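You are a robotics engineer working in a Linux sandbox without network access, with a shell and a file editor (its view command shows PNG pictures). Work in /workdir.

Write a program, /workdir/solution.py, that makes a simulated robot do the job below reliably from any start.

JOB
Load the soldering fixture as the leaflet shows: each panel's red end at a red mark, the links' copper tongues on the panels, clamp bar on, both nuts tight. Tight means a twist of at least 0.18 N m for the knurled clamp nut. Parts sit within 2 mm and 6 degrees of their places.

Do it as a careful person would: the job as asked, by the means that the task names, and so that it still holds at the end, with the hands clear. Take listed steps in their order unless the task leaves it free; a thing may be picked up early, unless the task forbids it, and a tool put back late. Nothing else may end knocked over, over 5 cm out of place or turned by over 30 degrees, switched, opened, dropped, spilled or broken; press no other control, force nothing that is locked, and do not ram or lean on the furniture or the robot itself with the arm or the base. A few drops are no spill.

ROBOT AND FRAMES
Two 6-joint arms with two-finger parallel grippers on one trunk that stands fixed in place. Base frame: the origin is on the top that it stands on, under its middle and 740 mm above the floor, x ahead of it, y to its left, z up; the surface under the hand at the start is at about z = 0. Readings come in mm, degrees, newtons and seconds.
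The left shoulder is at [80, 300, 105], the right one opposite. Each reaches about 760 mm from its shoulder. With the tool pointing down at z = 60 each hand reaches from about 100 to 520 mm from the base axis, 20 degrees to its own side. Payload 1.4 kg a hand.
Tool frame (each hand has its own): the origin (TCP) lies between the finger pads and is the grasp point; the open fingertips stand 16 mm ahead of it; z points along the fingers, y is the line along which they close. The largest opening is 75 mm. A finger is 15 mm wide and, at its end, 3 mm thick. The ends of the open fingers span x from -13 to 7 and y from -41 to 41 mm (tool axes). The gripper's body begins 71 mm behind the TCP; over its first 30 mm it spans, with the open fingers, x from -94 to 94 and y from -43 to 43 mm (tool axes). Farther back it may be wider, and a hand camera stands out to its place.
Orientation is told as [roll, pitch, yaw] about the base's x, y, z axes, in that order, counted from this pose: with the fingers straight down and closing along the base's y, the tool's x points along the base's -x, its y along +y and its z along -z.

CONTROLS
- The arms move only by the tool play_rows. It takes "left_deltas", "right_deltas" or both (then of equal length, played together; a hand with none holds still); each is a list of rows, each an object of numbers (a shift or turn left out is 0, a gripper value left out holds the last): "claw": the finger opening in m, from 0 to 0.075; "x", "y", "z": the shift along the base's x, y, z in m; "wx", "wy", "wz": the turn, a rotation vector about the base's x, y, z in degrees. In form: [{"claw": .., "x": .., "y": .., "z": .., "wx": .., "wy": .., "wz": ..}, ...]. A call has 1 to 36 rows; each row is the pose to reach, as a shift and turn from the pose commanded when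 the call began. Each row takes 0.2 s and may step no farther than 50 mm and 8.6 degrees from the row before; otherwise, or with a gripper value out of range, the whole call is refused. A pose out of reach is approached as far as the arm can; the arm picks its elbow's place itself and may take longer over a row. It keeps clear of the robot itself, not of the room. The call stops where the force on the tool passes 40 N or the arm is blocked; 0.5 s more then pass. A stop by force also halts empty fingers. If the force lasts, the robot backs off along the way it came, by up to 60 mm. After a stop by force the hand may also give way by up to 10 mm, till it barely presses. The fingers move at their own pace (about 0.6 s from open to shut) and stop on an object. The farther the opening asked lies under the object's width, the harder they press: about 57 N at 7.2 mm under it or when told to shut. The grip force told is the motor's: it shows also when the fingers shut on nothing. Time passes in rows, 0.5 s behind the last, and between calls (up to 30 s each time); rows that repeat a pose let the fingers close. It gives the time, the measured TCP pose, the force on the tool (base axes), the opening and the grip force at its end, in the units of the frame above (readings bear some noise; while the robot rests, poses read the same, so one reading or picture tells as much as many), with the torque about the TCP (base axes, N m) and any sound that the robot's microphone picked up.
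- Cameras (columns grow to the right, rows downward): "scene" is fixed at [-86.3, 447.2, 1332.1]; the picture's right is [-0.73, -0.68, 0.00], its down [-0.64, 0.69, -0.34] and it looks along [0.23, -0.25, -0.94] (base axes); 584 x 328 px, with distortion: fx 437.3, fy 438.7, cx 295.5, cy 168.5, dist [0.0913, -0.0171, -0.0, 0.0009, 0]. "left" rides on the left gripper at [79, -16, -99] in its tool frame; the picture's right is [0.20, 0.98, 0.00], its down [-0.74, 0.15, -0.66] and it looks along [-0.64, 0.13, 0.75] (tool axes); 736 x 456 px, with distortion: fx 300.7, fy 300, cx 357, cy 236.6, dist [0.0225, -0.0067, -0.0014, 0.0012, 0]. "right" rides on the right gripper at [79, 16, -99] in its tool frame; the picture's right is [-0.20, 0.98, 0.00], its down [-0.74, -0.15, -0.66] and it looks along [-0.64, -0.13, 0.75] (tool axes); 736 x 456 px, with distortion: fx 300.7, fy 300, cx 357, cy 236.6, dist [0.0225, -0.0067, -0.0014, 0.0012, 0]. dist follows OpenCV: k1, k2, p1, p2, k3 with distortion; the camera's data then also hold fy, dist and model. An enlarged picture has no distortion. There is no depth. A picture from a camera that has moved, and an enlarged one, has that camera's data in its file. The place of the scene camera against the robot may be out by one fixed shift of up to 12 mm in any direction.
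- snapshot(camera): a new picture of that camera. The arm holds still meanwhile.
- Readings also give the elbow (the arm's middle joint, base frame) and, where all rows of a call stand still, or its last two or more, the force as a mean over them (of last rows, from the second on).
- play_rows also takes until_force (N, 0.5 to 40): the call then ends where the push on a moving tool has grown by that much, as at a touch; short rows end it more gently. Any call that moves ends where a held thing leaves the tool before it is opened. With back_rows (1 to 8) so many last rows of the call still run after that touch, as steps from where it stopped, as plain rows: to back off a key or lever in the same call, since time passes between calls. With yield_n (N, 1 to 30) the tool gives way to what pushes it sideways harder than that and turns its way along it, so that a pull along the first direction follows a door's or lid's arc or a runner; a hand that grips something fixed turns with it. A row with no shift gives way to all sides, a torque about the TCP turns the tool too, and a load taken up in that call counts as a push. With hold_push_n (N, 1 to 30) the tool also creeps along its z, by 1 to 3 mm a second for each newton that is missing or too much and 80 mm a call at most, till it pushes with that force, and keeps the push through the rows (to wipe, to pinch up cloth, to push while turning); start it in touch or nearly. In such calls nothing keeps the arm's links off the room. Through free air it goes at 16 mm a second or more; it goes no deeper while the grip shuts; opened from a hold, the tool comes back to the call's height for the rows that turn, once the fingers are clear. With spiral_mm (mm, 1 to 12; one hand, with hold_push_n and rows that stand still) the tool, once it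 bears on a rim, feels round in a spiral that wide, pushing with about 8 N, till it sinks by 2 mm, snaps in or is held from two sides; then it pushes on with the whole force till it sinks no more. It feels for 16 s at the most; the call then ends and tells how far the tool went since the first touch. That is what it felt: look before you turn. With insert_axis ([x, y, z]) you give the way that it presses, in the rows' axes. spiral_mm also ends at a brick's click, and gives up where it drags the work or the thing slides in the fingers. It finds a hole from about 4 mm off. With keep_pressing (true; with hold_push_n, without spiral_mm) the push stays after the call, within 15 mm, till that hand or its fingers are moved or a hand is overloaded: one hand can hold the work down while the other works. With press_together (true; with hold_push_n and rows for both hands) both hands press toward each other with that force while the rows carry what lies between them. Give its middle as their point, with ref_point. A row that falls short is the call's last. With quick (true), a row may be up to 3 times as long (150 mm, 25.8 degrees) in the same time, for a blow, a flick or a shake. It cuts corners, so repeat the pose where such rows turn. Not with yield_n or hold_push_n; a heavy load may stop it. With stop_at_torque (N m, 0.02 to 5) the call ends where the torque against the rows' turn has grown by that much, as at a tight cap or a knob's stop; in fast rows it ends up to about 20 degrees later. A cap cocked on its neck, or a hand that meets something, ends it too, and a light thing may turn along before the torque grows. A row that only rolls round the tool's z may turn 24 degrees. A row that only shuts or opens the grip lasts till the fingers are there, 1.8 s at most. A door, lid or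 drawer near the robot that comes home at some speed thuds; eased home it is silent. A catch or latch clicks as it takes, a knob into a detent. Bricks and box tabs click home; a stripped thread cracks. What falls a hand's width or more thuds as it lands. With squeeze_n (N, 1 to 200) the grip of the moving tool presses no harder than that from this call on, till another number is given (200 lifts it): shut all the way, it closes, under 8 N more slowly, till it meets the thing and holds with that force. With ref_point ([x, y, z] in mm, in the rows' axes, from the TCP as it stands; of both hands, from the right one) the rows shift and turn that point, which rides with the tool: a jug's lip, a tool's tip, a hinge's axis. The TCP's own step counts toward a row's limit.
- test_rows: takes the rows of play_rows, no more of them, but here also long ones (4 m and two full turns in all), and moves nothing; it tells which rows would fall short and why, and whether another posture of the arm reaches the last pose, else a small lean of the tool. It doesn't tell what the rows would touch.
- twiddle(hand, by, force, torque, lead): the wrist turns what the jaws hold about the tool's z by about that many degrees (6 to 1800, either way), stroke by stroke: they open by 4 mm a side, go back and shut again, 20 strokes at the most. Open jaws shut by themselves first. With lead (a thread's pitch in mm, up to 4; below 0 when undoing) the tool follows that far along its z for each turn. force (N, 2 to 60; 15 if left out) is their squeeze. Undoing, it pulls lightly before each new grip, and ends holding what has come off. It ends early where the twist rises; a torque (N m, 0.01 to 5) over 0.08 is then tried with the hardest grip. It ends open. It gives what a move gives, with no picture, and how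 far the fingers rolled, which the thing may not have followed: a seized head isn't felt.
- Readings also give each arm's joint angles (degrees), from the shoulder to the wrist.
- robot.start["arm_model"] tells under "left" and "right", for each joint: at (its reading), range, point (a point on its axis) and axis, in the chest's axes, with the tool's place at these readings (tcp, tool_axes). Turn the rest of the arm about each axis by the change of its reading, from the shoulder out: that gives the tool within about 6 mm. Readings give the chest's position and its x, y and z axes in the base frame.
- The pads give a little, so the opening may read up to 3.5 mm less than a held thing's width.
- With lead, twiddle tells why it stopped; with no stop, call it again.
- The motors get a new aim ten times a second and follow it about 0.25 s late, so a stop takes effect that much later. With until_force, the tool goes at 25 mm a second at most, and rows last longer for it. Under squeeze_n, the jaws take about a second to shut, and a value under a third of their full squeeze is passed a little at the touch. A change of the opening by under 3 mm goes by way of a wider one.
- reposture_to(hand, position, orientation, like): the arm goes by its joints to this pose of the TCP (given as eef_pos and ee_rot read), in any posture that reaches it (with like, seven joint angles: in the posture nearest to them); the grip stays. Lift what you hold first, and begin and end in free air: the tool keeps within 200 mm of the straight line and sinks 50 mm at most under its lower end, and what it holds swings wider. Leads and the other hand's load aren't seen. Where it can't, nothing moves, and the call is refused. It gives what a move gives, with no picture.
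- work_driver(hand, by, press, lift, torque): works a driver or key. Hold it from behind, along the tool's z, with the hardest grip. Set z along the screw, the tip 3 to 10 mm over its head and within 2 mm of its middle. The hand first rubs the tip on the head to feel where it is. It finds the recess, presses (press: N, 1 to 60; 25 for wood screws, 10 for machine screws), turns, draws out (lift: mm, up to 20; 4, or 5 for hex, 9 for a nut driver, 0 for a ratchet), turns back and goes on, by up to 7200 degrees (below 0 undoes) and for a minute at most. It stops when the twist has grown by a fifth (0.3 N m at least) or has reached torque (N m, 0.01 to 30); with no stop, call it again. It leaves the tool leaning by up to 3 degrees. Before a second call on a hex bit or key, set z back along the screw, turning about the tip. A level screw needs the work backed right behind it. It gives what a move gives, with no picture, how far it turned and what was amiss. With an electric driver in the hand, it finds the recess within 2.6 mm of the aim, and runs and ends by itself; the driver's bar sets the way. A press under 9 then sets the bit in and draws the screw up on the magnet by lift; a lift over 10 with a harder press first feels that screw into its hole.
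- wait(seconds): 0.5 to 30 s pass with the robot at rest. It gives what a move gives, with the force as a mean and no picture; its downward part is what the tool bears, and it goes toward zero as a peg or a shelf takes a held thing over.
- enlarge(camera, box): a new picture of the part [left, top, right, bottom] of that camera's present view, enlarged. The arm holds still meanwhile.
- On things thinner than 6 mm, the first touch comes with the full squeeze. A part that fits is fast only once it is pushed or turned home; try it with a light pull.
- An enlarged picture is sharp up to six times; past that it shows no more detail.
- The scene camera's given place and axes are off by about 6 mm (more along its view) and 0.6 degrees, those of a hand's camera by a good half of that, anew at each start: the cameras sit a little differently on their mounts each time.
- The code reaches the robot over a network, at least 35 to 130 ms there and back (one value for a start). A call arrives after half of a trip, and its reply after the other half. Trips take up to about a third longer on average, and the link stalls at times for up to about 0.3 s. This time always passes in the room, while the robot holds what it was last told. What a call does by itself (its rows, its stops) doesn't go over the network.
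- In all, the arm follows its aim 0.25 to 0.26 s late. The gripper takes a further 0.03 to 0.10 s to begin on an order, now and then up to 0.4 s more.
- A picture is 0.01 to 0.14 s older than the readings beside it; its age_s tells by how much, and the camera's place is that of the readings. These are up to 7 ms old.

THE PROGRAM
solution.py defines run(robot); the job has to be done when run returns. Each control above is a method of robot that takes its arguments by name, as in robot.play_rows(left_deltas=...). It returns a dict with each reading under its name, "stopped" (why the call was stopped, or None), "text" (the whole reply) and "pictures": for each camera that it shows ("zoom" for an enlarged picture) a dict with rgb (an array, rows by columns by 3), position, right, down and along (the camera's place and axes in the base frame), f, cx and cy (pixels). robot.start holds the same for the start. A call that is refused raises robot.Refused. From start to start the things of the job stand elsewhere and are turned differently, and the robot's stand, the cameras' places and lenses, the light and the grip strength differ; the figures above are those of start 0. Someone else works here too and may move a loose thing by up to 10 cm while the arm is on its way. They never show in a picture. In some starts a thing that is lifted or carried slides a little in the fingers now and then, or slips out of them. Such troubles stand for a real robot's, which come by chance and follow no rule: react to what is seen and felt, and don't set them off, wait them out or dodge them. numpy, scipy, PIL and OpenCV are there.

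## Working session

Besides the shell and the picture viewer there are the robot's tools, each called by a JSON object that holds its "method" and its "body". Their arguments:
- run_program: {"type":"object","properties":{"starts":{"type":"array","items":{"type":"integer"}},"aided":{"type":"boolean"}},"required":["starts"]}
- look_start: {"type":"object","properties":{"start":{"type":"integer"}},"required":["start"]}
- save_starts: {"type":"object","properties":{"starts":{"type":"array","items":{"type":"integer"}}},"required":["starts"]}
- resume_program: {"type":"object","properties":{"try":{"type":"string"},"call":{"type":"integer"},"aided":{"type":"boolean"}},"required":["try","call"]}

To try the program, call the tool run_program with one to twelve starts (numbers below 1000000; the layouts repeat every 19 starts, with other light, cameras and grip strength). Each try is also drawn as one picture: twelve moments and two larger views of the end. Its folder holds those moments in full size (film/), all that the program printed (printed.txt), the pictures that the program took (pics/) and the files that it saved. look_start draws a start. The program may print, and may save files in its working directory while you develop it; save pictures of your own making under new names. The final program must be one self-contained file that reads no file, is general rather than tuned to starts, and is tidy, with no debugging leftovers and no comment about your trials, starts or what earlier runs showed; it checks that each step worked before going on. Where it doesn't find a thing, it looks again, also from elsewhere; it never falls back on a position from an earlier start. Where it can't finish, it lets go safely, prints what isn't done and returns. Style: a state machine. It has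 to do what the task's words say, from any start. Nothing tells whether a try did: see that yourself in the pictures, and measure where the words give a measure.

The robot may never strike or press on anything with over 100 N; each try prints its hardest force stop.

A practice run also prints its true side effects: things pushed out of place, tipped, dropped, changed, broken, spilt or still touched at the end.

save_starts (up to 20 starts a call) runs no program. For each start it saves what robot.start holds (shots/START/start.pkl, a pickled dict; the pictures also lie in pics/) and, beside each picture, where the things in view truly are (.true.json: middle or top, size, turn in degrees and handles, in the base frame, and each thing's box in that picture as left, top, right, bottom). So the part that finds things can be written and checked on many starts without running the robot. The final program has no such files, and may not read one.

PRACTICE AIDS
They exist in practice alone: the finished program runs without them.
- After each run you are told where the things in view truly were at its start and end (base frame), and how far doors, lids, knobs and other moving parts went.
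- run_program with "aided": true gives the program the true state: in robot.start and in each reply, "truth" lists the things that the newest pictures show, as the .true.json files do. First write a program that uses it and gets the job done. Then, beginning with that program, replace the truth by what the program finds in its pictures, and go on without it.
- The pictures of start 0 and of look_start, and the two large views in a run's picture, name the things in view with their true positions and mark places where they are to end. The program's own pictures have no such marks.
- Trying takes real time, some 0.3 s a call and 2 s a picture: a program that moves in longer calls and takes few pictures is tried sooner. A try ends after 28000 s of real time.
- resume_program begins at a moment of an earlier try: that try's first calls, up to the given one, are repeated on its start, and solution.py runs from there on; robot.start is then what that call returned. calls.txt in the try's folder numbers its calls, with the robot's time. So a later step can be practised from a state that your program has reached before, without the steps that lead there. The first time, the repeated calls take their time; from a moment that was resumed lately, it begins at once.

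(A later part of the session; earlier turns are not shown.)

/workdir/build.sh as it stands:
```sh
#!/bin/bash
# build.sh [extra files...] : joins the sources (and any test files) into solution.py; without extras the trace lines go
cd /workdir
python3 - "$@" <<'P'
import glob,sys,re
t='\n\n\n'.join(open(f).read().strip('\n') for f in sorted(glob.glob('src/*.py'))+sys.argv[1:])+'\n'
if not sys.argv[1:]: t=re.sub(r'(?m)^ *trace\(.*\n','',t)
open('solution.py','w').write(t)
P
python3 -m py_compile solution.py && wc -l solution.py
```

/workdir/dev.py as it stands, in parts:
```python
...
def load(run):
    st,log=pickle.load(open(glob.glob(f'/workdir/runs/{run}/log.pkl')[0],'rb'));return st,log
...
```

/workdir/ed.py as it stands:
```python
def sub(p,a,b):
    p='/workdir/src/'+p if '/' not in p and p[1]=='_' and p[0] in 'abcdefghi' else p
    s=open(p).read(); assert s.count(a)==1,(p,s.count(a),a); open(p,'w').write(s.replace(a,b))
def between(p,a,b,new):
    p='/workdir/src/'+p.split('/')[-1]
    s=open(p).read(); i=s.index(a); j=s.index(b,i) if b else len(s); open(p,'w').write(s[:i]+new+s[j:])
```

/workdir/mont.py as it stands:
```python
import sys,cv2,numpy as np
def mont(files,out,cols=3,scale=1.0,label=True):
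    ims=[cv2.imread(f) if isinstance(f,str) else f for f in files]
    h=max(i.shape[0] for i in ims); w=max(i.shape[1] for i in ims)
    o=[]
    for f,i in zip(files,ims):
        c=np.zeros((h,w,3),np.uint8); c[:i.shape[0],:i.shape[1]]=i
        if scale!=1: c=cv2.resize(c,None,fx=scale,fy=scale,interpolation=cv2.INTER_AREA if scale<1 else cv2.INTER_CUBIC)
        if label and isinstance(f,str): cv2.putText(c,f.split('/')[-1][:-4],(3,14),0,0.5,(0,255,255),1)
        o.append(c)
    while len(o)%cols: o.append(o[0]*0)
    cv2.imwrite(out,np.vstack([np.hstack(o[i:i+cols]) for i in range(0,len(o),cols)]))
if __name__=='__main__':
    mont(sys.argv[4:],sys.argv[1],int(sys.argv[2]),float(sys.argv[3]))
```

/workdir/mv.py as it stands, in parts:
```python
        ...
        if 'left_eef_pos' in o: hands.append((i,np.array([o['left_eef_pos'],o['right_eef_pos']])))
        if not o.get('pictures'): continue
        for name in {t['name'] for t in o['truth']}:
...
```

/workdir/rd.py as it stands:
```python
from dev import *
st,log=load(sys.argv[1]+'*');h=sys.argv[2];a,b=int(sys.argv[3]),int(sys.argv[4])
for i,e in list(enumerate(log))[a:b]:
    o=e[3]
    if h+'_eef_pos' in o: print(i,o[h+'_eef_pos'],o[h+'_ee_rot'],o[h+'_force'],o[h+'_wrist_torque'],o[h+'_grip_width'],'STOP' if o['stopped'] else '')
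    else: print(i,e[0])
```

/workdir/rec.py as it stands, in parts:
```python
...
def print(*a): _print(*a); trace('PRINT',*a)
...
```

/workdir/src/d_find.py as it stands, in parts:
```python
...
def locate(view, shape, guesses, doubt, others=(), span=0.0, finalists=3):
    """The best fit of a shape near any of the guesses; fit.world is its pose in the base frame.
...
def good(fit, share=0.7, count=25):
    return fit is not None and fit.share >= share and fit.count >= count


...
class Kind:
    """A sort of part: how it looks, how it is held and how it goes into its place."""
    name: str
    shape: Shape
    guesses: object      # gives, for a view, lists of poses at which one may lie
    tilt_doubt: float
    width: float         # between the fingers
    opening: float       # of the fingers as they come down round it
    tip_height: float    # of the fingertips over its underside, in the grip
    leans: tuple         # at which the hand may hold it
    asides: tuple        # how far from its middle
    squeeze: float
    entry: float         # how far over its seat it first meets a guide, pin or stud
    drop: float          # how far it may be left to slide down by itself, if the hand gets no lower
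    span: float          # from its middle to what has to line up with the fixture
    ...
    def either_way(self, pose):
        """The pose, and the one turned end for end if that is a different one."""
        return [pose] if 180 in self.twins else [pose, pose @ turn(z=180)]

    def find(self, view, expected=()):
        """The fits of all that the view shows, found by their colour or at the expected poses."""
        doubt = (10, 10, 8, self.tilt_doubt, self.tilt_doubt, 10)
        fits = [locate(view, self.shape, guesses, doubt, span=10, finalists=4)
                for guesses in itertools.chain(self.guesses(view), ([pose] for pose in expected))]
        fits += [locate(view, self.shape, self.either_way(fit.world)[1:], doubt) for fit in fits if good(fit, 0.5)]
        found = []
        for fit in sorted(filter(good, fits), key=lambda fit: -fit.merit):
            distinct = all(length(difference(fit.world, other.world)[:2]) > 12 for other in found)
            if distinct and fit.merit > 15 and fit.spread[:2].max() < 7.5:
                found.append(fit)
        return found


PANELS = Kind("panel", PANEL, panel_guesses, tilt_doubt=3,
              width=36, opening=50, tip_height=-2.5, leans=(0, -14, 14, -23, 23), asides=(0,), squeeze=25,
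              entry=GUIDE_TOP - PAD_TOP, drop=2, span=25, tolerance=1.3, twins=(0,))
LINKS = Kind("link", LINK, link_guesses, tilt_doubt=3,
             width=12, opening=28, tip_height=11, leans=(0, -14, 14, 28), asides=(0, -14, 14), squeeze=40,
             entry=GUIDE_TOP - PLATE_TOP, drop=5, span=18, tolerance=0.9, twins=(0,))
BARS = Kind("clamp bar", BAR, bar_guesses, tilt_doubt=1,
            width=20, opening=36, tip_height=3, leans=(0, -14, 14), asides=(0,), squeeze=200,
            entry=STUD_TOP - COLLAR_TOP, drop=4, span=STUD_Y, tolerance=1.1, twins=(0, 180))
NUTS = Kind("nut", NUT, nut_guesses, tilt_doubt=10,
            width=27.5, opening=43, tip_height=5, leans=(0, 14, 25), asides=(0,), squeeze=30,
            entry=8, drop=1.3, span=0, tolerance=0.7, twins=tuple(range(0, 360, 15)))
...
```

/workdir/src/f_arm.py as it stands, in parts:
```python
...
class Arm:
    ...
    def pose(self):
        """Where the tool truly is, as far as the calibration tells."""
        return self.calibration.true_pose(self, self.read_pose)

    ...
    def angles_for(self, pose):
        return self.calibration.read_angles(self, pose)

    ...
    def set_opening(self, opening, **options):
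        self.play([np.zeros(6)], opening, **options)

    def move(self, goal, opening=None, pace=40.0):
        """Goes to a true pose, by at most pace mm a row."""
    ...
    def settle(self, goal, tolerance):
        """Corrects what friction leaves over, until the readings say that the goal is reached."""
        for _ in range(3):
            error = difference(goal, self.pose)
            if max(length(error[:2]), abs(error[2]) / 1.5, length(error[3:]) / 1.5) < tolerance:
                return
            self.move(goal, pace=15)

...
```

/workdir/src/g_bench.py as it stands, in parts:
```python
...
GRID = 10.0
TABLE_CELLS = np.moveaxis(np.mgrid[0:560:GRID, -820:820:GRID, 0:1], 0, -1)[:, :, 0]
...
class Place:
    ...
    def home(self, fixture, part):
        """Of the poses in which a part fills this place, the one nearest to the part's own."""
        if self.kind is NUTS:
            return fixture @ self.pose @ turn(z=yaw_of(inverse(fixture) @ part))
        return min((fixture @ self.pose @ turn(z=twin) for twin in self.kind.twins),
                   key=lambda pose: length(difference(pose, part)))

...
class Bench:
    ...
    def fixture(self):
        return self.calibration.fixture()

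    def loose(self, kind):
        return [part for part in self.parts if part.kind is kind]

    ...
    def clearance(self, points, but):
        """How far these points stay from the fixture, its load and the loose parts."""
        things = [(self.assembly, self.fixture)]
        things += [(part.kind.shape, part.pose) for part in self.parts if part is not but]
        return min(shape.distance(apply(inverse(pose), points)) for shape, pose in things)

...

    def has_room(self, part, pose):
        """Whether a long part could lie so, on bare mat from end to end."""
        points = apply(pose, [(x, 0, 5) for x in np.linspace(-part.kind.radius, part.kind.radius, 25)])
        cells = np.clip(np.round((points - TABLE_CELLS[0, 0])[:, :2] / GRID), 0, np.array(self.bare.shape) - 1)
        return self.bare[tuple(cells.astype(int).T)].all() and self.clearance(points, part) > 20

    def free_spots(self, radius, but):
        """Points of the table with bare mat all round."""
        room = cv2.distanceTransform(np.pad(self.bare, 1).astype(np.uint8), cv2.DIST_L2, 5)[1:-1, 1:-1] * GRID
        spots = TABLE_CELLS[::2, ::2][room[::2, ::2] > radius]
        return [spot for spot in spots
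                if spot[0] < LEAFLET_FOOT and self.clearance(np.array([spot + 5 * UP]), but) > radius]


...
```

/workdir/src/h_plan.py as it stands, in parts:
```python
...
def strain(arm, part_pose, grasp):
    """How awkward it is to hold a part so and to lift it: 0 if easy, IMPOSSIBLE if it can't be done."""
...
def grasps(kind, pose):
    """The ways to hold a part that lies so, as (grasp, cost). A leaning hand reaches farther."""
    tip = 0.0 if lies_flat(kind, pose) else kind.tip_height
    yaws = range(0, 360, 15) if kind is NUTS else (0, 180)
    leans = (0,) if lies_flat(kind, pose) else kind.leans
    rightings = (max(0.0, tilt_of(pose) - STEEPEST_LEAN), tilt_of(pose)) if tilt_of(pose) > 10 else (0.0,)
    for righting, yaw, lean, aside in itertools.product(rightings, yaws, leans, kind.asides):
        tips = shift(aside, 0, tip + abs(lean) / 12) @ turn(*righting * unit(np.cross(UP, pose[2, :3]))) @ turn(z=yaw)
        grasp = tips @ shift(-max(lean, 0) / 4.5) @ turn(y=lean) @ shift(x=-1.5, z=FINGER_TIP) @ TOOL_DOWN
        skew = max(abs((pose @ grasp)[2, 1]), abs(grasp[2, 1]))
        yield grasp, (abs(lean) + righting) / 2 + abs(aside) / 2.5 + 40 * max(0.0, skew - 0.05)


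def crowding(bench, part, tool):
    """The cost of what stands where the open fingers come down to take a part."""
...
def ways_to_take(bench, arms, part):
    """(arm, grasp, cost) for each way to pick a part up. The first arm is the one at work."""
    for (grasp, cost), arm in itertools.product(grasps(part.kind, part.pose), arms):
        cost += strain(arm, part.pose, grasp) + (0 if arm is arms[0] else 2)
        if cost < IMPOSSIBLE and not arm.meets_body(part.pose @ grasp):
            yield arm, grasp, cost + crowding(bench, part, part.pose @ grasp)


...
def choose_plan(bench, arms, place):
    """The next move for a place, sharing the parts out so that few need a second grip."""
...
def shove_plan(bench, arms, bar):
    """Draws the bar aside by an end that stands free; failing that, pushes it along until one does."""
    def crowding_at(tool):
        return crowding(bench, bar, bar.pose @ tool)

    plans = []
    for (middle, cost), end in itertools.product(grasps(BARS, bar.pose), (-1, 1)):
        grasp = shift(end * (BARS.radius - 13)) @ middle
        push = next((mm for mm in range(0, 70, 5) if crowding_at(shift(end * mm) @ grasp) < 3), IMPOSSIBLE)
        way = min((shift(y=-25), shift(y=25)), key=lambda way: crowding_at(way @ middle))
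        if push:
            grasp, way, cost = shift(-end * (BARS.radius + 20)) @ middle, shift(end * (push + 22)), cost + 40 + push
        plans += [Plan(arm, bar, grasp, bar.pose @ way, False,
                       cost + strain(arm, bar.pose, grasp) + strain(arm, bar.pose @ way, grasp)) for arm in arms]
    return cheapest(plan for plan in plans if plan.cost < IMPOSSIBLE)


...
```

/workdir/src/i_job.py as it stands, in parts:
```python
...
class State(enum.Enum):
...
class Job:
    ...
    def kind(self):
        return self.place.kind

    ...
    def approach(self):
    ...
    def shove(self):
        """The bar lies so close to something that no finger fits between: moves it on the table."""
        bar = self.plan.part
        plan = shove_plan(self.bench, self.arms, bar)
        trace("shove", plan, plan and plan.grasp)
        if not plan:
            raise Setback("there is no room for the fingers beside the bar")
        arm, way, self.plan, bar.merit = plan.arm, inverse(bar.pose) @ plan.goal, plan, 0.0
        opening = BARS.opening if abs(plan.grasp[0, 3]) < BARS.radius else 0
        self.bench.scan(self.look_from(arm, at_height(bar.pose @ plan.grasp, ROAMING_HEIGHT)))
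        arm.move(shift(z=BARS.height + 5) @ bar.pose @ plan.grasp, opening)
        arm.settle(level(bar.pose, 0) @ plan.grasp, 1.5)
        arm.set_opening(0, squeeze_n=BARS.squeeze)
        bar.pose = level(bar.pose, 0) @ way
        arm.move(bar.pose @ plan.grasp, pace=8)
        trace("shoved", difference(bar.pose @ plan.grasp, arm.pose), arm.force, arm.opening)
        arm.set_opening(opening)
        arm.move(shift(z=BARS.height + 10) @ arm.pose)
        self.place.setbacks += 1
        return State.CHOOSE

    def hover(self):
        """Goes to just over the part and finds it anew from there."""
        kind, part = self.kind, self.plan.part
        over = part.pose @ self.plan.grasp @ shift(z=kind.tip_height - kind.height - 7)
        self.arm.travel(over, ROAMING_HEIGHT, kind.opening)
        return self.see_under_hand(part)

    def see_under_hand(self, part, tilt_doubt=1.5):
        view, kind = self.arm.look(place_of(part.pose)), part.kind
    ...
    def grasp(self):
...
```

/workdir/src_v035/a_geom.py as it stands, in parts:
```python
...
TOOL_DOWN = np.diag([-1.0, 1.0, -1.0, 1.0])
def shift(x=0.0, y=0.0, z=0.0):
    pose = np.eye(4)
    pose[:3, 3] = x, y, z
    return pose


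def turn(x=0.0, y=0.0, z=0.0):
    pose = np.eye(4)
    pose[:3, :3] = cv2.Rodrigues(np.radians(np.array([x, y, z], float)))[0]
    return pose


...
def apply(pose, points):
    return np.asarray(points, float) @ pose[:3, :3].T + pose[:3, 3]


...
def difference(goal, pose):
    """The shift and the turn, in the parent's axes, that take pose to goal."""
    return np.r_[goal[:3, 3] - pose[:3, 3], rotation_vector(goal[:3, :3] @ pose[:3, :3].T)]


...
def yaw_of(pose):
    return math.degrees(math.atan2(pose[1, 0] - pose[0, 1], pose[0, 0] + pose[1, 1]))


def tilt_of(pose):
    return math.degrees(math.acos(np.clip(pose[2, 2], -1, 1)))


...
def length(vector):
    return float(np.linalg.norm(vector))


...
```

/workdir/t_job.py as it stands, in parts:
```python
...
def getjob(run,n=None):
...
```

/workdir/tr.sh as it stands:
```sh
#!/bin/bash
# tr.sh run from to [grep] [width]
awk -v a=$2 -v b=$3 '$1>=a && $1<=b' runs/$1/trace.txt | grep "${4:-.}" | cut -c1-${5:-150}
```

```bash
cd /workdir && python3 mv.py 045 046 047; ./tr.sh 045_start29 656 700 "plan\|pregrasp\|at grasp\|closed\|held\|set down\|approach" 150 | head -12;  ./tr.sh 047_start25 584 700 "plan\|shove\|at grasp\|closed\|set down\|approach\|PRINT\|stopped" 150; grep "plan link\|PRINT\|inspect link" runs/039_start25/trace.txt | cut -c1-150 | head -30; python3 - <<'P'
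from dev import *
for run in ('045_start29','047_start25'):
    st,log=load(run);last=None
    for i,e in enumerate(log[:40]):
        if e[3].get('pictures'):
            s=[(t['name'][:9],t['centre'],t['yaw'],t['tilt']) for t in e[3]['truth'] if any(k in t['name'] for k in (('tray','nut') if '29' in run else ('bar','link')))]
            if s!=last: print(i,str(s).replace('.0',''))
            last=s
P
```

```text
== runs/045_start29
  0-4 red-tipped solar panel [103.0, 65.0, 17.0] 83.0 -> [262.0, -248.0, 22.0] 180.0 tilt 0 d 351 hand 202
  0-4 red-tipped solar panel [115.0, 156.0, 17.0] -97.0 -> [262.0, -306.0, 22.0] 0.0 tilt 0 d 485 hand 252
  0-4 red-tipped solar panel [178.0, 148.0, 17.0] 83.0 -> [262.0, -190.0, 22.0] 0.0 tilt 0 d 348 hand 213
  0-4 red-tipped solar panel [166.0, 57.0, 17.0] -97.0 -> [262.0, -132.0, 22.0] 180.0 tilt 0 d 212 hand 150
  0-4 red-tipped solar panel [236.0, 94.0, 17.0] -97.0 -> [262.0, -74.0, 22.0] 0.0 tilt 0 d 170 hand 148
  0-4 tab link [136.0, -537.0, 11.0] 168.0 -> [228.0, -277.0, 23.0] 90.0 tilt 0 d 276 hand 224
  0-4 tab link [256.0, -612.0, 15.0] -99.0 -> [296.0, -103.0, 23.0] -90.0 tilt 0 d 511 hand 108
  0-4 tab link [273.0, -508.0, 15.0] -99.0 -> [296.0, -219.0, 23.0] -90.0 tilt 0 d 290 hand 193
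  0-4 tab link [202.0, -603.0, 15.0] -99.0 -> [228.0, -161.0, 23.0] 90.0 tilt 0 d 443 hand 138
  0-4 knurled clamp nut [323.0, -572.0, 12.0] 178.0 -> [262.0, -32.0, 43.0] -69.0 tilt 0 d 544 hand 142
  0-4 clamp bar [435.0, -185.0, 6.0] 95.0 -> [262.0, -191.0, 29.0] 90.0 tilt 0 d 175 hand 154
  7-15 black parts tray [267.0, -560.0, 5.0] -99.0 -> [236.0, -491.0, 5.0] -87.0 tilt 0 d 76 hand 122
== runs/046_start30
  0-5 red-tipped solar panel [248.0, 113.0, 17.0] -92.0 -> [262.0, -74.0, 22.0] 0.0 tilt 0 d 188 hand 257
  0-5 red-tipped solar panel [313.0, 157.0, 17.0] -92.0 -> [262.0, -190.0, 22.0] 0.0 tilt 0 d 351 hand 191
  0-5 red-tipped solar panel [187.0, 208.0, 17.0] -92.0 -> [262.0, -306.0, 22.0] 0.0 tilt 0 d 519 hand 250
  0-5 red-tipped solar panel [251.0, 205.0, 17.0] 88.0 -> [262.0, -248.0, 22.0] 180.0 tilt 0 d 453 hand 200
  0-5 red-tipped solar panel [184.0, 116.0, 17.0] 88.0 -> [262.0, -132.0, 22.0] 180.0 tilt 0 d 260 hand 297
  0-5 tab link [131.0, -552.0, 15.0] -102.0 -> [228.0, -161.0, 23.0] 90.0 tilt 0 d 403 hand 341
  0-5 tab link [154.0, -449.0, 15.0] -102.0 -> [228.0, -277.0, 23.0] 90.0 tilt 0 d 187 hand 280
  0-5 tab link [185.0, -564.0, 15.0] -102.0 -> [296.0, -103.0, 23.0] -90.0 tilt 0 d 474 hand 304
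  0-5 tab link [208.0, -460.0, 15.0] -102.0 -> [296.0, -219.0, 23.0] -90.0 tilt 0 d 257 hand 234
  0-5 clamp bar [348.0, -202.0, 6.0] 91.0 -> [262.0, -189.0, 29.0] 90.0 tilt 0 d 90 hand 101
  7-14 leaflet [559.0, -131.0, 133.0] -92.0 -> [562.0, -130.0, 133.0] -91.0 tilt 0 d 3 hand 300
656 plan nut beside panel 5 right (277.6 -686.8 3.3 y-0.5 t17.9)->(260.0 -420.0 0.0 y30.0 t0.0) lean25 False c33
660 approach [0. 2.2 2.7] right (277.7 -684.5 6.0 y0.7 t23.9)->(260.0 -420.0 0.0 y60.0 t0.0) lean24 False c39
663 pregrasp v6 (279.1 -686.1 5.4 y0.4 t23.3) sh0.96 n53 m48 d[ 1.4 -1.7 0.1 -0.6 -0.3 -0.2]
666 at grasp [ 0.1 -0.9 2. -0.2 -0.4 -0. ] [-3. 2.7 -0.3]
667 closed 28.50 [-0.8 0.5 1.9 -0. -0.3 0.1] [-1.1 2.2 -0.3] 27.80
671 held v14 (254.0 -423.5 10.4 y55.4 t13.4) sh0.81 n34 m17 d[-8.3 0.9 -2.8 -0.9 13.7 -5.1]
673 set down [ 2.3 0.8 -5.2 -0.4 -0.4 0.1] [-10.2 -1.4 13.5]
675 plan nut beside panel 5 right (260.0 -420.0 0.0 y60.0 t0.0)->(261.5 -348.1 35.0 y-15.3 t0.0) lean0 True c3
679 approach [-1.4 -4. 5. ] right (258.6 -424.0 5.0 y0.1 t1.5)->(261.5 -348.1 35.0 y-15.3 t0.0) lean0 True c3
682 pregrasp v25 (258.0 -424.6 5.1 y0.0 t1.2) sh1.00 n54 m54 d[-0.6 -0.5 0.1 -0.4 0.3 -0.1]
683 at grasp [-0.1 0.2 -0.7 -0.3 0.4 0.3] [1.1 0.3 1.3]
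684 closed 26.60 [ 0.7 -0.4 1.3 -0.2 -0. 0. ] [ 0.4 0.2 -0.5] 26.10
584 plan clamp bar left (332.0 235.9 3.1 y89.8 t0.6)->(262.0 207.2 23.0 y89.9 t0.0) lean14 True c95
588 approach [ 27.7 24.6 -13.9] left (359.8 260.5 -10.8 y84.7 t0.3)->(262.0 207.2 23.0 y89.9 t0.0) lean0 True c1
597 at grasp [-0.7 0.7 -7.8 0.6 0.4 -0. ] [-2.6 2.8 18.5]
598 closed 0.00 [ 0.9 2.2 -8.6 1.1 0.3 0.2] [-1.7 2. 18.6] 38.70
598 PRINT Setback with the clamp bar: the fingers did not close on the part.
602 plan clamp bar left (352.3 214.8 2.5 y84.4 t0.3)->(262.0 207.2 23.0 y89.9 t0.0) lean0 True c1
605 approach [ 0.9 -3. 0. ] left (353.2 211.8 2.5 y84.5 t0.5)->(262.0 207.2 23.0 y89.9 t0.0) lean0 True c1
608 at grasp [ 0.1 0.4 0.2 -0.1 0.3 0.2] [-3.7 2.3 0.7]
609 closed 19.40 [ 0.2 0.8 0.8 -0. 0.2 -0. ] [0.6 0.4 0.9] 50.90
614 PRINT Setback with the clamp bar: the fixture is not seen where it should be.
620 set down [ 0.6 -0.8 -3.9 -0. -0. -0. ] [-0.8 -0.9 1. ]
622 plan clamp bar left (400.0 480.0 0.0 y89.9 t0.0)->(262.0 207.2 23.0 y89.9 t0.0) lean0 True c4
626 approach [ 0.2 24.3 3. ] left (400.2 504.3 3.0 y89.9 t0.1)->(262.0 207.2 23.0 y89.9 t0.0) lean0 True c7
630 at grasp [-0.4 0.6 1.5 -0.2 0.1 0.1] [0.6 0.1 1.6]
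631 closed 19.40 [-0.4 0.6 1.4 -0.2 0.1 0.1] [-0.2 -1.1 0.1] 50.80
654 PRINT real s 221 cpu 28 calls 654
283 plan link between panels 1 and 2 left (178.3 -118.8 6.3 y-89.9 t2.6)->(301.9 294.3 12.0 y89.9 t0.0) lean0 True c2
285 PRINT Setback with the link between panels 1 and 2: the part is not where it was.
345 plan link between panels 1 and 2 left (171.5 -207.1 4.3 y95.1 t1.2)->(301.9 294.3 12.0 y89.9 t0.0) lean14 True c16
401 plan link between panels 3 and 4 right (229.3 -203.4 8.4 y94.2 t0.8)->(360.0 -40.0 0.0 y30.0 t0.0) lean0 False c8
405 PRINT Setback with the link between panels 3 and 4: the part is not where it was.
431 plan link between panels 3 and 4 left (248.7 -185.2 5.1 y90.8 t1.4)->(301.6 177.9 12.0 y89.9 t0.0) lean14 True c16
487 plan link between panels 2 and 3 left (213.3 10.6 3.8 y-173.0 t1.2)->(222.4 236.2 12.0 y-90.1 t0.0) lean0 True c4
533 plan link between panels 4 and 5 left (201.8 -92.9 5.7 y-93.0 t0.9)->(222.2 120.2 12.0 y-90.1 t0.0) lean0 True c25
570   inspect link between panels 1 and 2 v569 (302.0 295.2 12.6 y90.2 t0.2) sh0.79 n101 m46 d[ 0.1 -0.5 0.4 0.1 0.1 0. ]
570   inspect link between panels 3 and 4 v569 (302.0 179.2 12.3 y90.0 t0.1) sh0.88 n83 m61 d[ 0.2 -0.1 0.1 0.1 0.1 -0.2]
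570   inspect link between panels 2 and 3 v569 (221.8 237.1 12.2 y-89.7 t0.4) sh0.97 n86 m79 d[-0.2 -0.5 -0. 0.5 -0.2 0.1]
570   inspect link between panels 4 and 5 v569 (222.1 120.7 12.2 y-89.7 t0.4) sh0.97 n74 m69 d[ 0.2 -0.5 -0.1 0.5 -0. 0.2]
580 PRINT Setback with the clamp bar: the fingers did not close on the part.
595 PRINT Setback with the clamp bar: the fingers did not close on the part.
609 PRINT Setback with the clamp bar: the fingers did not close on the part.
623 PRINT Setback with the clamp bar: the left arm was stopped in row 1 (left hand): the force on the tool passed its limit at 40 N (the readings are 
636 PRINT Setback with the clamp bar: the fingers did not close on the part.
651 PRINT Setback with the clamp bar: the left arm was stopped in row 1 (left hand): the force on the tool passed its limit at 40 N (the readings are 
664 PRINT Setback with the clamp bar: the fingers did not close on the part.
681 PRINT Setback with the clamp bar: the left arm was stopped in row 1 (left hand): the force on the tool passed its limit at 40 N (the readings are 
695 PRINT Setback with the clamp bar: the fingers did not close on the part.
709 PRINT Setback with the clamp bar: the fingers did not close on the part.
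722 PRINT Setback with the clamp bar: the fingers did not close on the part.
729 PRINT Not done: clamp bar, nut beside panel 1, nut beside panel 5.
729 PRINT real s 1140 cpu 60 calls 729
3 [('knurled c', [262, -32, 43], -69, 0), ('knurled c', [280, -688, 9], -121, 20), ('black par', [267, -560, 5], -99, 0)]
14 [('knurled c', [262, -32, 43], -69, 0), ('knurled c', [255, -421, 17], -47, 36), ('black par', [236, -491, 5], -87, 0)]
22 [('knurled c', [262, -32, 43], -69, 0), ('knurled c', [259, -424, 12], -48, 0), ('black par', [237, -491, 5], -88, 0)]
31 [('knurled c', [262, -32, 43], -69, 0), ('knurled c', [262, -348, 63], -63, 1), ('black par', [237, -491, 5], -88, 0)]
33 [('knurled c', [262, -32, 43], -69, 0), ('knurled c', [263, -348, 53], -63, 1), ('black par', [237, -491, 5], -88, 0)]
35 [('knurled c', [262, -32, 43], -69, 0), ('knurled c', [262, -348, 49], -63, 0), ('black par', [237, -491, 5], -88, 0)]
3 [('tab link', [183, -114, 15], 90, 0), ('tab link', [336, 295, 16], -91, 128), ('tab link', [227, 239, 23], 90, 0), ('tab link', [242, -201, 15], -81, 90), ('clamp bar', [353, 237, 6], -95, 0)]
7 [('tab link', [183, -114, 15], 90, 0), ('tab link', [342, 296, 12], -98, 173), ('tab link', [227, 239, 23], 90, 0), ('tab link', [242, -201, 15], -81, 90), ('clamp bar', [353, 237, 6], -95, 0)]
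17 [('tab link', [183, -114, 15], 90, 0), ('tab link', [334, 297, 16], -90, 137), ('tab link', [227, 239, 23], 90, 0), ('tab link', [242, -201, 15], -81, 90), ('clamp bar', [354, 237, 6], -95, 0)]
28 [('tab link', [183, -114, 15], 90, 0), ('tab link', [338, 297, 11], -90, 90), ('tab link', [227, 239, 23], 90, 0), ('tab link', [242, -201, 15], -81, 90), ('clamp bar', [262, 235, 59], -90, 0)]
33 [('tab link', [183, -114, 15], 90, 0), ('tab link', [338, 297, 11], -90, 90), ('tab link', [227, 239, 23], 90, 0), ('tab link', [242, -201, 15], -81, 90), ('clamp bar', [400, 503, 17], -90, 1)]
```

```bash
cd /workdir && python3 rd.py 046_start30 right 0 15 | cut -c1-110; python3 - <<'P'
from ed import *
f='src/h_plan.py'
sub(f,'40 * max(0.0, skew - 0.05)','250 * max(0.0, skew - 0.12)')
f='src/d_find.py'
sub(f,'''    tilt_doubt: float
''','''    doubt: tuple         # how far off such a guess may be
''')
sub(f,'''        doubt = (10, 10, 8, self.tilt_doubt, self.tilt_doubt, 10)
        fits = [locate(view, self.shape, guesses, doubt, span=10, finalists=4)''','''        fits = [locate(view, self.shape, guesses, self.doubt, span=10, finalists=4)''')
sub(f,'''self.either_way(fit.world)[1:], doubt) for fit in fits if good(fit, 0.5)]''','''self.either_way(fit.world)[1:], self.doubt) for fit in fits if good(fit, 0.5)]''')
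sub(f,'panel_guesses, tilt_doubt=3','panel_guesses, doubt=(10, 10, 8, 3, 3, 10)')
sub(f,'link_guesses, tilt_doubt=3','link_guesses, doubt=(10, 10, 8, 3, 3, 10)')
sub(f,'bar_guesses, tilt_doubt=1','bar_guesses, doubt=(10, 10, 2, 1, 1, 10)')
sub(f,'nut_guesses, tilt_doubt=10','nut_guesses, doubt=(10, 10, 8, 10, 10, 10)')
P
python3 - <<'P'
from t_job import *
def P(p): return p and (p.arm.side,p.part.pose[:3,3],p.goal[:3,3],p.direct,round(p.cost),p.grasp[:3,3],round(tilt_of(p.grasp@TOOL_DOWN)),round(yaw_of(p.part.pose@p.grasp@TOOL_DOWN)),round(tilt_of(p.part.pose@p.grasp@TOOL_DOWN)))
Arm.meets_body=lambda s,p:False
job=getjob('044_start29',656);pl=job.bench.places[-1];t=time.time();print(P(choose_plan(job.bench,job.arms,pl)),time.time()-t)
part=job.bench.loose(NUTS)[0]
for arm,g,c in sorted(ways_to_take(job.bench,job.arms,part),key=lambda w:w[2])[:12]:
    T=part.pose@g; print(round(c),round(crowding(job.bench,part,T)),round(strain(arm,part.pose,g)),round(yaw_of(T@TOOL_DOWN)),round(tilt_of(T@TOOL_DOWN)),round(tilt_of(g@TOOL_DOWN)),arm.angles_for(T))
P
python3 show.py 045_start29 2 0.7 w 3 6
```

```text
0 [263.3, -189.0, 59.5] [-2.1, 0.1, -90.7] [-0.4, 1.1, -0.8] [-0.04, -0.05, -0.03] 29.6 
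1 [263.5, -188.7, 78.9] [-2.0, 0.2, -90.6] [0.3, -1.0, -1.0] [0.0, -0.06, 0.0] 29.6 
2 [417.5, -378.8, 79.6] [0.1, 0.8, 68.5] [-6.1, 1.3, -2.4] [0.01, -0.05, -0.02] 75.0 
3 [450.4, -405.3, 80.0] [0.0, 1.1, 88.6] [-5.7, 1.3, -1.8] [0.0, -0.03, -0.02] 75.0 
4 snapshot
5 [452.2, -412.4, 39.0] [6.5, -3.8, 89.6] [-4.6, 1.3, 0.2] [-0.03, 0.01, -0.05] 43.0 
6 enlarge
7 [451.1, -409.6, 24.0] [6.4, -4.0, 90.2] [0.0, -0.9, 3.2] [0.16, -0.08, 0.11] 42.8 
8 [450.2, -410.0, 19.8] [6.3, -4.0, 89.9] [-0.7, 0.3, 2.2] [0.12, -0.11, 0.1] 42.8 
9 [453.2, -410.7, 16.7] [5.6, -4.0, 89.9] [-1.0, -1.2, 1.1] [0.02, -0.02, 0.0] 26.8 
10 [450.8, -409.9, 61.1] [7.1, -4.2, 89.8] [-2.2, 0.0, -1.6] [-0.01, -0.05, 0.0] 26.8 
11 [436.0, -410.3, 77.1] [4.9, -3.9, 89.9] [4.6, -1.2, 0.2] [-0.03, 0.06, -0.01] 26.8 
12 [259.8, -36.7, 73.5] [1.6, 0.8, 60.0] [1.4, 0.2, 0.2] [-0.01, 0.02, 0.02] 26.8 
13 enlarge
14 [259.5, -37.2, 68.1] [2.4, 0.2, 59.4] [1.2, 3.6, 0.4] [-0.01, -0.02, -0.05] 26.8 
('right', array([ 277.64, -686.78,    3.32]), array([ 260., -420.,    0.]), False, 47, array([-0.08, -0.13, 22.22]), 25, 61, 10) 1.9505016803741455
40 23 5 61 10 25 [-51.53  41.38  59.46 -96.32  -9.78 113.11]
59 40 3 60 14 31 [ -49.81   34.52   72.5  -109.59  -13.3   110.95]
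60 36 1 45 0 18 [-54.33  40.81  58.43 -97.19  -0.15  99.86]
61 0 3 176 33 25 [ -75.99   47.14   57.8   -93.66   31.4  -104.86]
62 40 0 60 25 42 [ -46.19   33.62   78.61 -117.23  -24.06  108.35]
64 35 6 -135 0 18 [-64.82  46.17  48.85 -93.15  -0.25 -69.65]
67 38 0 45 14 30 [ -49.24   40.31   62.79 -101.91  -14.07   94.9 ]
67 18 1 -165 0 18 [-65.03  40.4   58.86 -97.36  -0.25 -99.44]
68 7 7 180 0 18 [ -64.57   37.86   63.14  -99.08   -0.25 -114.9 ]
70 15 0 -165 14 17 [ -70.24   39.45   63.73 -102.66   13.65  -94.37]
72 11 0 -165 25 23 [ -73.95   40.45   66.29 -105.69   24.68  -90.67]
73 9 2 180 14 20 [ -69.58   33.75   73.27 -110.22   12.78 -110.39]
```

View /workdir/view/m.png

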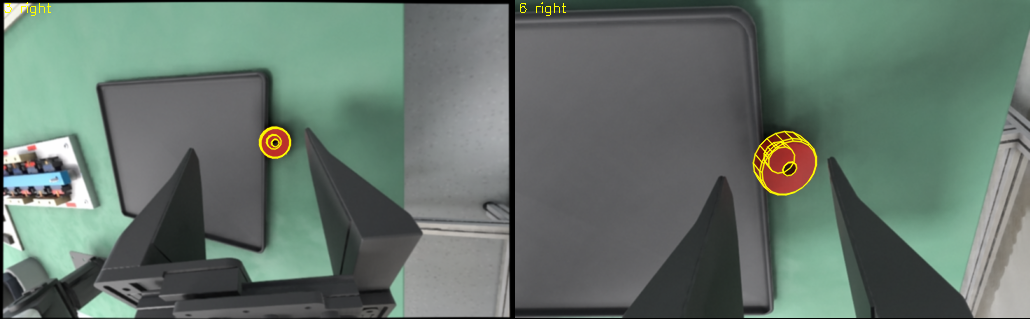

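```bash
cd /workdir && python3 - <<'P'
from ed import *
f='src/i_job.py'
sub(f,'''        return self.see_under_hand(part)

    def see_under_hand(self, part, tilt_doubt=1.5):''','''        return self.see_under_hand(part, tilt_doubt=kind.doubt[3] / 2)

    def see_under_hand(self, part, tilt_doubt):''')
import pickle
print(sorted((k,v[0]) for k,v in pickle.load(open('runs/044_start30/ck.pkl','rb')).items())[:4])
P
cat > cfg.py <<'P'
CFG=dict(resume=[('044_start29',656),('044_start28',24)],stop='state.name in ("TIGHTEN","VERIFY") or state.name=="CARRY" and job.kind is BARS')
def test(job,state):
    if REC.n<100:
        def choose(self):
            self.place=self.bench.places[9]; self.plan=choose_plan(self.bench,self.arms,self.place); return State.APPROACH if self.place.setbacks<6 else State.FINISH
        Job.choose=choose
        job.choose(); job.approach(); job.grasp(); arm=job.arm; bar=job.plan.part
        goal=job.bench.fixture@shift(72,0,2)@turn(z=yaw_of(job.place.home(job.bench.fixture,bar.pose)))
        arm.move(shift(x=10)@goal@job.plan.grasp,pace=10); arm.settle(shift(x=-2)@goal@job.plan.grasp,1)
        arm.move(shift(x=-3,z=12)@goal@job.plan.grasp); arm.move(shift(x=2,z=-1)@goal@job.plan.grasp); arm.set_opening(23); arm.move(shift(z=20)@arm.pose); job.held=None
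        arm.move(shift(x=25,z=14)@goal@job.plan.grasp,0); arm.move(shift(x=25,z=0)@goal@job.plan.grasp); arm.move(shift(x=8,z=0)@goal@job.plan.grasp,pace=4); arm.move(shift(x=15,z=30)@goal@job.plan.grasp)
        bar.pose=goal
    job.run(state)
P
./build.sh cfg.py rec.py
```

```text
[(42, 'CHOOSE'), (66, 'CARRY'), (69, 'SEAT'), (77, 'CHOOSE')]
2077 solution.py
```

{"method": "resume_program", "body": {"try": "044_start29", "call": 656, "aided": true}}

```text
start 29: the program ran to its end; ended at 652 s after 55 calls; force stops 0; side effects: sf nut1 is still touched; picture: runs/048_start29/film.png
truly, at the start (base frame, mm): red-tipped solar panel middle [115.0, 156.0, 17.0], turned -97.0 degrees; red-tipped solar panel middle [103.0, 65.0, 17.0], turned 83.0 degrees; red-tipped solar panel middle [178.0, 148.0, 17.0], turned 83.0 degrees; red-tipped solar panel middle [166.0, 57.0, 17.0], turned -97.0 degrees; red-tipped solar panel middle [236.0, 94.0, 17.0], turned -97.0 degrees; tab link middle [136.0, -537.0, 11.0], turned 168.0 degrees; tab link middle [202.0, -603.0, 15.0], turned -99.0 degrees; tab link middle [273.0, -508.0, 15.0], turned -99.0 degrees; tab link middle [256.0, -612.0, 15.0], turned -99.0 degrees; clamp bar middle [435.0, -185.0, 6.0], turned 95.0 degrees; knurled clamp nut middle [323.0, -572.0, 12.0], turned 178.0 degrees; knurled clamp nut middle [280.0, -688.0, 9.0], turned -121.0 degrees; leaflet middle [586.0, -199.0, 133.0], turned -87.0 degrees; black parts tray middle [267.0, -560.0, 5.0], turned -99.0 degrees; panel rest middle [172.0, 102.0, 8.0], turned -97.0 degrees
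truly, at the end (base frame, mm): red-tipped solar panel middle [262.0, -248.0, 22.0], turned 180.0 degrees; red-tipped solar panel middle [262.0, -306.0, 22.0], turned 0.0 degrees; red-tipped solar panel middle [262.0, -190.0, 22.0], turned 0.0 degrees; red-tipped solar panel middle [262.0, -132.0, 22.0], turned 180.0 degrees; red-tipped solar panel middle [262.0, -74.0, 22.0], turned 0.0 degrees; tab link middle [228.0, -277.0, 23.0], turned 90.0 degrees; tab link middle [296.0, -103.0, 23.0], turned -90.0 degrees; tab link middle [296.0, -219.0, 23.0], turned -90.0 degrees; tab link middle [228.0, -161.0, 23.0], turned 90.0 degrees; clamp bar middle [262.0, -191.0, 29.0], turned 90.0 degrees; knurled clamp nut middle [262.0, -32.0, 43.0], turned -69.0 degrees; knurled clamp nut middle [262.0, -348.0, 49.0], turned 150.0 degrees; black parts tray middle [267.0, -560.0, 5.0], turned -99.0 degrees; leaflet middle [586.0, -199.0, 133.0], turned -87.0 degrees; panel rest middle [172.0, 102.0, 8.0], turned -97.0 degrees
real s 143 cpu 9 calls 711
```

{"method": "resume_program", "body": {"try": "044_start28", "call": 24, "aided": true}}

```text
start 28: the program ran to its end; ended at 128 s after 60 calls; force stops 0; side effects: none; picture: runs/049_start28/film.png
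truly, at the start (base frame, mm): red-tipped solar panel middle [273.0, 257.0, 17.0], turned -91.0 degrees; red-tipped solar panel middle [272.0, 165.0, 17.0], turned 89.0 degrees; red-tipped solar panel middle [337.0, 257.0, 17.0], turned 89.0 degrees; red-tipped solar panel middle [336.0, 165.0, 17.0], turned -91.0 degrees; red-tipped solar panel middle [401.0, 210.0, 17.0], turned -91.0 degrees; tab link middle [177.0, -347.0, 15.0], turned -94.0 degrees; tab link middle [169.0, -452.0, 15.0], turned -94.0 degrees; tab link middle [283.0, -337.0, 15.0], turned -9.0 degrees; tab link middle [204.0, -501.0, 16.0], turned 86.0 degrees; clamp bar middle [368.0, -188.0, 6.0], turned 90.0 degrees; knurled clamp nut middle [377.0, -415.0, 8.0], turned 28.0 degrees; knurled clamp nut middle [303.0, -510.0, 12.0], turned -5.0 degrees; panel rest middle [337.0, 211.0, 8.0], turned -91.0 degrees; leaflet middle [540.0, -123.0, 133.0], turned -93.0 degrees; black parts tray middle [230.0, -404.0, 5.0], turned -94.0 degrees
truly, at the end (base frame, mm): red-tipped solar panel middle [273.0, 257.0, 17.0], turned -91.0 degrees; red-tipped solar panel middle [272.0, 165.0, 17.0], turned 89.0 degrees; red-tipped solar panel middle [337.0, 257.0, 17.0], turned 89.0 degrees; red-tipped solar panel middle [336.0, 165.0, 17.0], turned -91.0 degrees; red-tipped solar panel middle [401.0, 210.0, 17.0], turned -91.0 degrees; tab link middle [177.0, -347.0, 15.0], turned -94.0 degrees; tab link middle [169.0, -452.0, 15.0], turned -94.0 degrees; tab link middle [283.0, -337.0, 15.0], turned -9.0 degrees; tab link middle [204.0, -501.0, 16.0], turned 86.0 degrees; clamp bar middle [335.0, -54.0, 6.0], turned 90.0 degrees; knurled clamp nut middle [377.0, -415.0, 8.0], turned 28.0 degrees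; knurled clamp nut middle [303.0, -510.0, 12.0], turned -5.0 degrees; black parts tray middle [230.0, -404.0, 5.0], turned -94.0 degrees; panel rest middle [337.0, 211.0, 8.0], turned -91.0 degrees
Setback with the clamp bar: there is no room for the fingers beside the bar.
Setback with the clamp bar: there is no room for the fingers beside the bar.
Setback with the clamp bar: there is no room for the fingers beside the bar.
Setback with the clamp bar: there is no room for the fingers beside the bar.
Setback with the clamp bar: there is no room for the fingers beside the bar.
Not done: panel 1, panel 3, panel 5, panel 2, panel 4, link between panels 1 and 2, link between panels 3 and 4, link between panels 2 and 3, link between panels 4 and 5, clamp bar, nut beside panel 1, nut beside panel 5.
real s 119 cpu 11 calls 84
```

```bash
cd /workdir && cat > tt.py <<'P'
# tt.py run from to names... : true poses as they change
from dev import *
st,log=load(sys.argv[1]+'*');last=None
for i,e in list(enumerate(log))[int(sys.argv[2]):int(sys.argv[3])]:
    if e[3].get('pictures'):
        s=' | '.join('%s %d %d %d y%d t%d'%(t['name'].split()[-1],*t['centre'],t['yaw'],t['tilt']) for t in e[3]['truth'] if any(k in t['name'] for k in sys.argv[4:]))
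        if s!=last: print(i,s)
        last=s
P
./tr.sh 048_start29 656 700 "plan\|pregrasp\|at grasp\|closed\|held\|set down\|approach" 150 | head -8; python3 tt.py 048 0 25 nut tray; ./tr.sh 049_start28 0 200 "shove\|at grasp\|closed\|approach\|PRINT\|stopped" 170;python3 tt.py 049 0 100 bar
```

```text
656 plan nut beside panel 5 right (277.6 -686.8 3.3 y-0.5 t17.9)->(260.0 -420.0 0.0 y0.0 t0.0) lean25 False c47
660 approach [-0.8 -1.4 3. ] right (276.9 -688.2 6.3 y-1.0 t20.9)->(260.0 -420.0 0.0 y0.0 t0.0) lean25 False c28
662 pregrasp v5 (277.3 -687.1 6.4 y-0.8 t20.6) sh0.96 n50 m46 d[ 0.4 1.1 -0.3 -0.1 1.1 -0. ]
666 at grasp [ 0.8 -0.1 1.2 -0.3 -0.3 -0.3] [-4.2 6.1 -0.1]
667 closed 27.20 [ 0.5 1.5 1.8 -0.1 -0.1 -0.3] [ 1.9 -0.4 2. ] 26.10
671 held v14 (260.6 -419.1 14.2 y-0.2 t0.5) sh0.92 n35 m29 d[ 0.4 0.8 0. -0.4 0.4 -0.2]
673 set down [-0.9 1.2 -8.5 0.5 -0. -0.5] [-0.6 1.9 6.8]
675 plan nut beside panel 5 right (260.0 -420.0 0.0 y0.0 t0.0)->(261.5 -348.1 35.0 y-15.3 t0.0) lean0 True c3
3 nut 262 -32 43 y-69 t0 | nut 280 -688 9 y-121 t20 | tray 267 -560 5 y-99 t0
14 nut 262 -32 43 y-69 t0 | nut 263 -418 21 y-118 t1 | tray 267 -560 5 y-99 t0
21 nut 262 -32 43 y-69 t0 | nut 266 -421 8 y-117 t0 | tray 267 -560 5 y-99 t0
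26 approach [ 0.8 -62.3 3.2] right (370.3 -190.5 1.3 y90.2 t0.2)->(263.4 -90.0 23.0 y89.9 t0.0) lean0 True c1
30 at grasp [ 0.1 0.1 0.8 0. -0.3 -0.2] [-0.1 0. 2.1]
31 closed 19.60 [-0.6 0.9 1.3 -0.1 -0.1 -0. ] [1.9 1. 2.3] 50.00
45 approach [ 1.8 0.7 -0.5] right (337.2 -89.4 1.5 y90.1 t0.2)->(263.4 -90.0 23.0 y89.9 t0.0) lean0 True c76
45 shove right (337.2 -89.4 1.5 y90.1 t0.2)->(337.1 -37.4 1.4 y90.1 t0.2) lean0 False c70 (-193.6 0.0 19.0 y0.0 t180.0)
51 shoved [ 0.6 10.6 -1.3 2.4 -0.1 0.2] [-0.9 -3.2 1.4] 0.00
56 approach [-0.2 2.9 1.6] right (336.8 -30.3 1.6 y90.2 t0.2)->(263.4 -90.0 23.0 y89.9 t0.0) lean0 True c76
56 shove None None
56 PRINT Setback with the clamp bar: there is no room for the fingers beside the bar.
61 approach [-0.1 0.4 0.4] right (336.9 -30.5 2.3 y90.3 t0.3)->(263.4 -90.0 23.0 y89.9 t0.0) lean14 True c100
61 shove None None
61 PRINT Setback with the clamp bar: there is no room for the fingers beside the bar.
67 approach [ 0.6 -0.7 -0.1] right (337.4 -31.9 2.2 y90.0 t0.3)->(263.4 -90.0 23.0 y89.9 t0.0) lean0 True c99
67 shove None None
67 PRINT Setback with the clamp bar: there is no room for the fingers beside the bar.
72 approach [2.2 2.2 0.4] right (339.0 -29.0 2.5 y90.0 t0.4)->(263.4 -90.0 23.0 y89.9 t0.0) lean14 True c100
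72 shove None None
72 PRINT Setback with the clamp bar: there is no room for the fingers beside the bar.
79 approach [-2.4 -4.2 -0.1] left (336.2 -33.8 2.1 y89.9 t0.3)->(263.4 -90.0 23.0 y89.9 t0.0) lean14 True c102
79 shove None None
79 PRINT Setback with the clamp bar: there is no room for the fingers beside the bar.
84 PRINT Not done: panel 1, panel 3, panel 5, panel 2, panel 4, link between panels 1 and 2, link between panels 3 and 4, link between panels 2 and 3, link between panels
84 PRINT real s 119 cpu 11 calls 84
1 bar 368 -188 6 y90 t0
20 bar 335 -87 6 y90 t0
31 bar 335 -54 6 y90 t0
```

```bash
cd /workdir && python3 - <<'P'
from ed import *
f='src/d_find.py'
sub(f,'''            distinct = all(length(difference(fit.world, other.world)[:2]) > 12 for other in found)
''','''            distinct = all(length(difference(fit.world, other.world)[:2]) > 12 and self is not BARS for other in found)
''')
f='src/g_bench.py'
between(f,'    def has_room(self, part, pose):','    def free_spots','''    def is_bare(self, points):
        cells = np.clip(np.round((points - TABLE_CELLS[0, 0])[:, :2] / GRID), 0, np.array(self.bare.shape) - 1)
        return self.bare[tuple(cells.astype(int).T)]

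    def has_room(self, part, pose):
        """Whether a long part could lie so, on bare mat from end to end."""
        points = apply(pose, [(x, 0, 5) for x in np.linspace(-part.kind.radius, part.kind.radius, 25)])
        return self.is_bare(points).all() and self.clearance(points, part) > 20

''')
f='src/h_plan.py'
sub(f,'range(0, 70, 5)','range(0, 120, 5)')
sub(f,'''            grasp, way, cost = shift(-end * (BARS.radius + 20)) @ middle, shift(end * (push + 22)), cost + 40 + push
''','''            ahead = apply(bar.pose, [(end * (BARS.radius + push + mm), 0, 0) for mm in (0, 10, 20)])
            cost += 40 + push + 30 * np.sum(~bench.is_bare(ahead))
            grasp, way = shift(-end * (BARS.radius + 20)) @ middle, shift(end * (push + 22))
''')
P
./build.sh cfg.py rec.py
```

```text
2082 solution.py
```

{"method": "resume_program", "body": {"try": "044_start28", "call": 24, "aided": true}}

```text
start 28: the program ran to its end; ended at 165 s after 76 calls; force stops 0; side effects: sf bar is still touched; picture: runs/050_start28/film.png
truly, at the start (base frame, mm): red-tipped solar panel middle [273.0, 257.0, 17.0], turned -91.0 degrees; red-tipped solar panel middle [272.0, 165.0, 17.0], turned 89.0 degrees; red-tipped solar panel middle [337.0, 257.0, 17.0], turned 89.0 degrees; red-tipped solar panel middle [336.0, 165.0, 17.0], turned -91.0 degrees; red-tipped solar panel middle [401.0, 210.0, 17.0], turned -91.0 degrees; tab link middle [177.0, -347.0, 15.0], turned -94.0 degrees; tab link middle [169.0, -452.0, 15.0], turned -94.0 degrees; tab link middle [283.0, -337.0, 15.0], turned -9.0 degrees; tab link middle [204.0, -501.0, 16.0], turned 86.0 degrees; clamp bar middle [368.0, -188.0, 6.0], turned 90.0 degrees; knurled clamp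 nut middle [377.0, -415.0, 8.0], turned 28.0 degrees; knurled clamp nut middle [303.0, -510.0, 12.0], turned -5.0 degrees; panel rest middle [337.0, 211.0, 8.0], turned -91.0 degrees; leaflet middle [540.0, -123.0, 133.0], turned -93.0 degrees; black parts tray middle [230.0, -404.0, 5.0], turned -94.0 degrees
truly, at the end (base frame, mm): red-tipped solar panel middle [273.0, 257.0, 17.0], turned -91.0 degrees; red-tipped solar panel middle [272.0, 165.0, 17.0], turned 89.0 degrees; red-tipped solar panel middle [337.0, 257.0, 17.0], turned 89.0 degrees; red-tipped solar panel middle [336.0, 165.0, 17.0], turned -91.0 degrees; red-tipped solar panel middle [401.0, 210.0, 17.0], turned -91.0 degrees; tab link middle [169.0, -452.0, 15.0], turned -94.0 degrees; tab link middle [283.0, -337.0, 15.0], turned -9.0 degrees; tab link middle [204.0, -501.0, 16.0], turned 86.0 degrees; clamp bar middle [350.0, -121.0, 6.0], turned 93.0 degrees; knurled clamp nut middle [377.0, -415.0, 8.0], turned 28.0 degrees; knurled clamp nut middle [303.0, -510.0, 12.0], turned -5.0 degrees; leaflet middle [540.0, -123.0, 133.0], turned -93.0 degrees; black parts tray middle [230.0, -404.0, 5.0], turned -94.0 degrees; panel rest middle [337.0, 211.0, 8.0], turned -91.0 degrees
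real s 197 cpu 7 calls 100
```

```bash
cd /workdir && ./tr.sh 050_start28 0 200 "shove\|at grasp\|closed\|approach\|Setback\|stopped" 170;python3 tt.py 050 0 100 bar; echo 'CFG={}' > cfg.py; ./build.sh cfg.py rec.py
```

```text
26 approach [ 1.1 -61.9 3. ] right (370.6 -190.1 1.1 y90.2 t0.1)->(263.4 -90.0 23.0 y89.9 t0.0) lean0 True c1
30 at grasp [ 0.4 -0. 0.2 -0. 0.2 -0.1] [0.2 0.5 0.9]
31 closed 19.60 [ 0.6 0.1 1.1 -0. 0.1 -0.2] [-0.9 -0.3 -0.3] 50.30
45 approach [ 1.5 -0.1 -0.6] right (336.9 -90.2 1.4 y89.8 t0.2)->(263.4 -90.0 23.0 y89.9 t0.0) lean0 True c75
45 shove left (336.9 -90.2 1.4 y89.8 t0.2)->(336.7 -142.2 1.5 y89.8 t0.2) lean0 False c70 (193.6 -0.0 19.0 y0.0 t180.0)
52 shoved [ 1.3 -15.5 -3.4 -3.1 -0.6 -0.2] [-2.4 5.5 2. ] 0.00
58 approach [ 1.2 24. 1.2] right (336.0 -115.9 1.2 y89.4 t0.2)->(263.4 -90.0 23.0 y89.9 t0.0) lean0 True c71
58 shove left (336.0 -115.9 1.2 y89.4 t0.2)->(335.7 -142.9 1.2 y89.4 t0.2) lean0 False c45 (193.6 -0.0 19.0 y0.0 t180.0)
65 shoved [ 2.7 -14.9 -1.4 -3. -0.8 -0.4] [-1.6 4. 1.8] 0.00
71 approach [ 2.3 21. 1.3] right (336.0 -123.8 1.3 y89.5 t0.2)->(263.4 -90.0 23.0 y89.9 t0.0) lean0 True c72
71 shove right (336.0 -123.8 1.3 y89.5 t0.2)->(361.0 -124.0 1.4 y89.5 t0.2) lean0 False c0 (-157.6 -0.0 19.0 y0.0 t180.0)
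78 shoved [21.1 -0.7 -0.3 -0.4 -4.2 -0.6] [-3.3 -0.3 1.8] 19.80
84 approach [-19.8 -2.7 0.8] right (340.2 -124.6 0.8 y92.0 t0.1)->(263.4 -90.0 23.0 y89.9 t0.0) lean0 True c67
84 shove right (340.2 -124.6 0.8 y92.0 t0.1)->(365.2 -123.7 0.8 y92.0 t0.1) lean0 False c0 (-160.6 0.0 19.0 y0.0 t180.0)
90 shoved [12.2 1.7 1.3 0.5 -2.7 -0.4] [-4.6 -0.6 1.2] 19.80
95 approach [-13.1 -2.8 0.5] right (351.5 -122.9 0.5 y92.9 t0.1)->(263.4 -90.0 23.0 y89.9 t0.0) lean0 True c3
99 at grasp [-0.6 -0.1 0.5 -0. 0. -0.2] [-3. -2.2 0.1]
100 closed 19.60 [ 0.3 -1. 1.1 0.2 -0.1 -0.3] [-0.1 -0.8 0.7] 49.50
1 bar 368 -188 6 y90 t0
20 bar 335 -89 6 y90 t0
33 bar 334 -113 6 y89 t0
46 bar 334 -122 6 y89 t0
59 bar 338 -122 6 y92 t0
70 bar 350 -121 6 y93 t0
2070 solution.py
```

```bash
cd /workdir && python3 - <<'P'
from ed import *
sub('src/i_job.py','''        arm.move(bar.pose @ plan.grasp, pace=8)
''','''        arm.settle(bar.pose @ plan.grasp, 6)
''')
P
./build.sh cfg.py rec.py
```

```text
2070 solution.py
```

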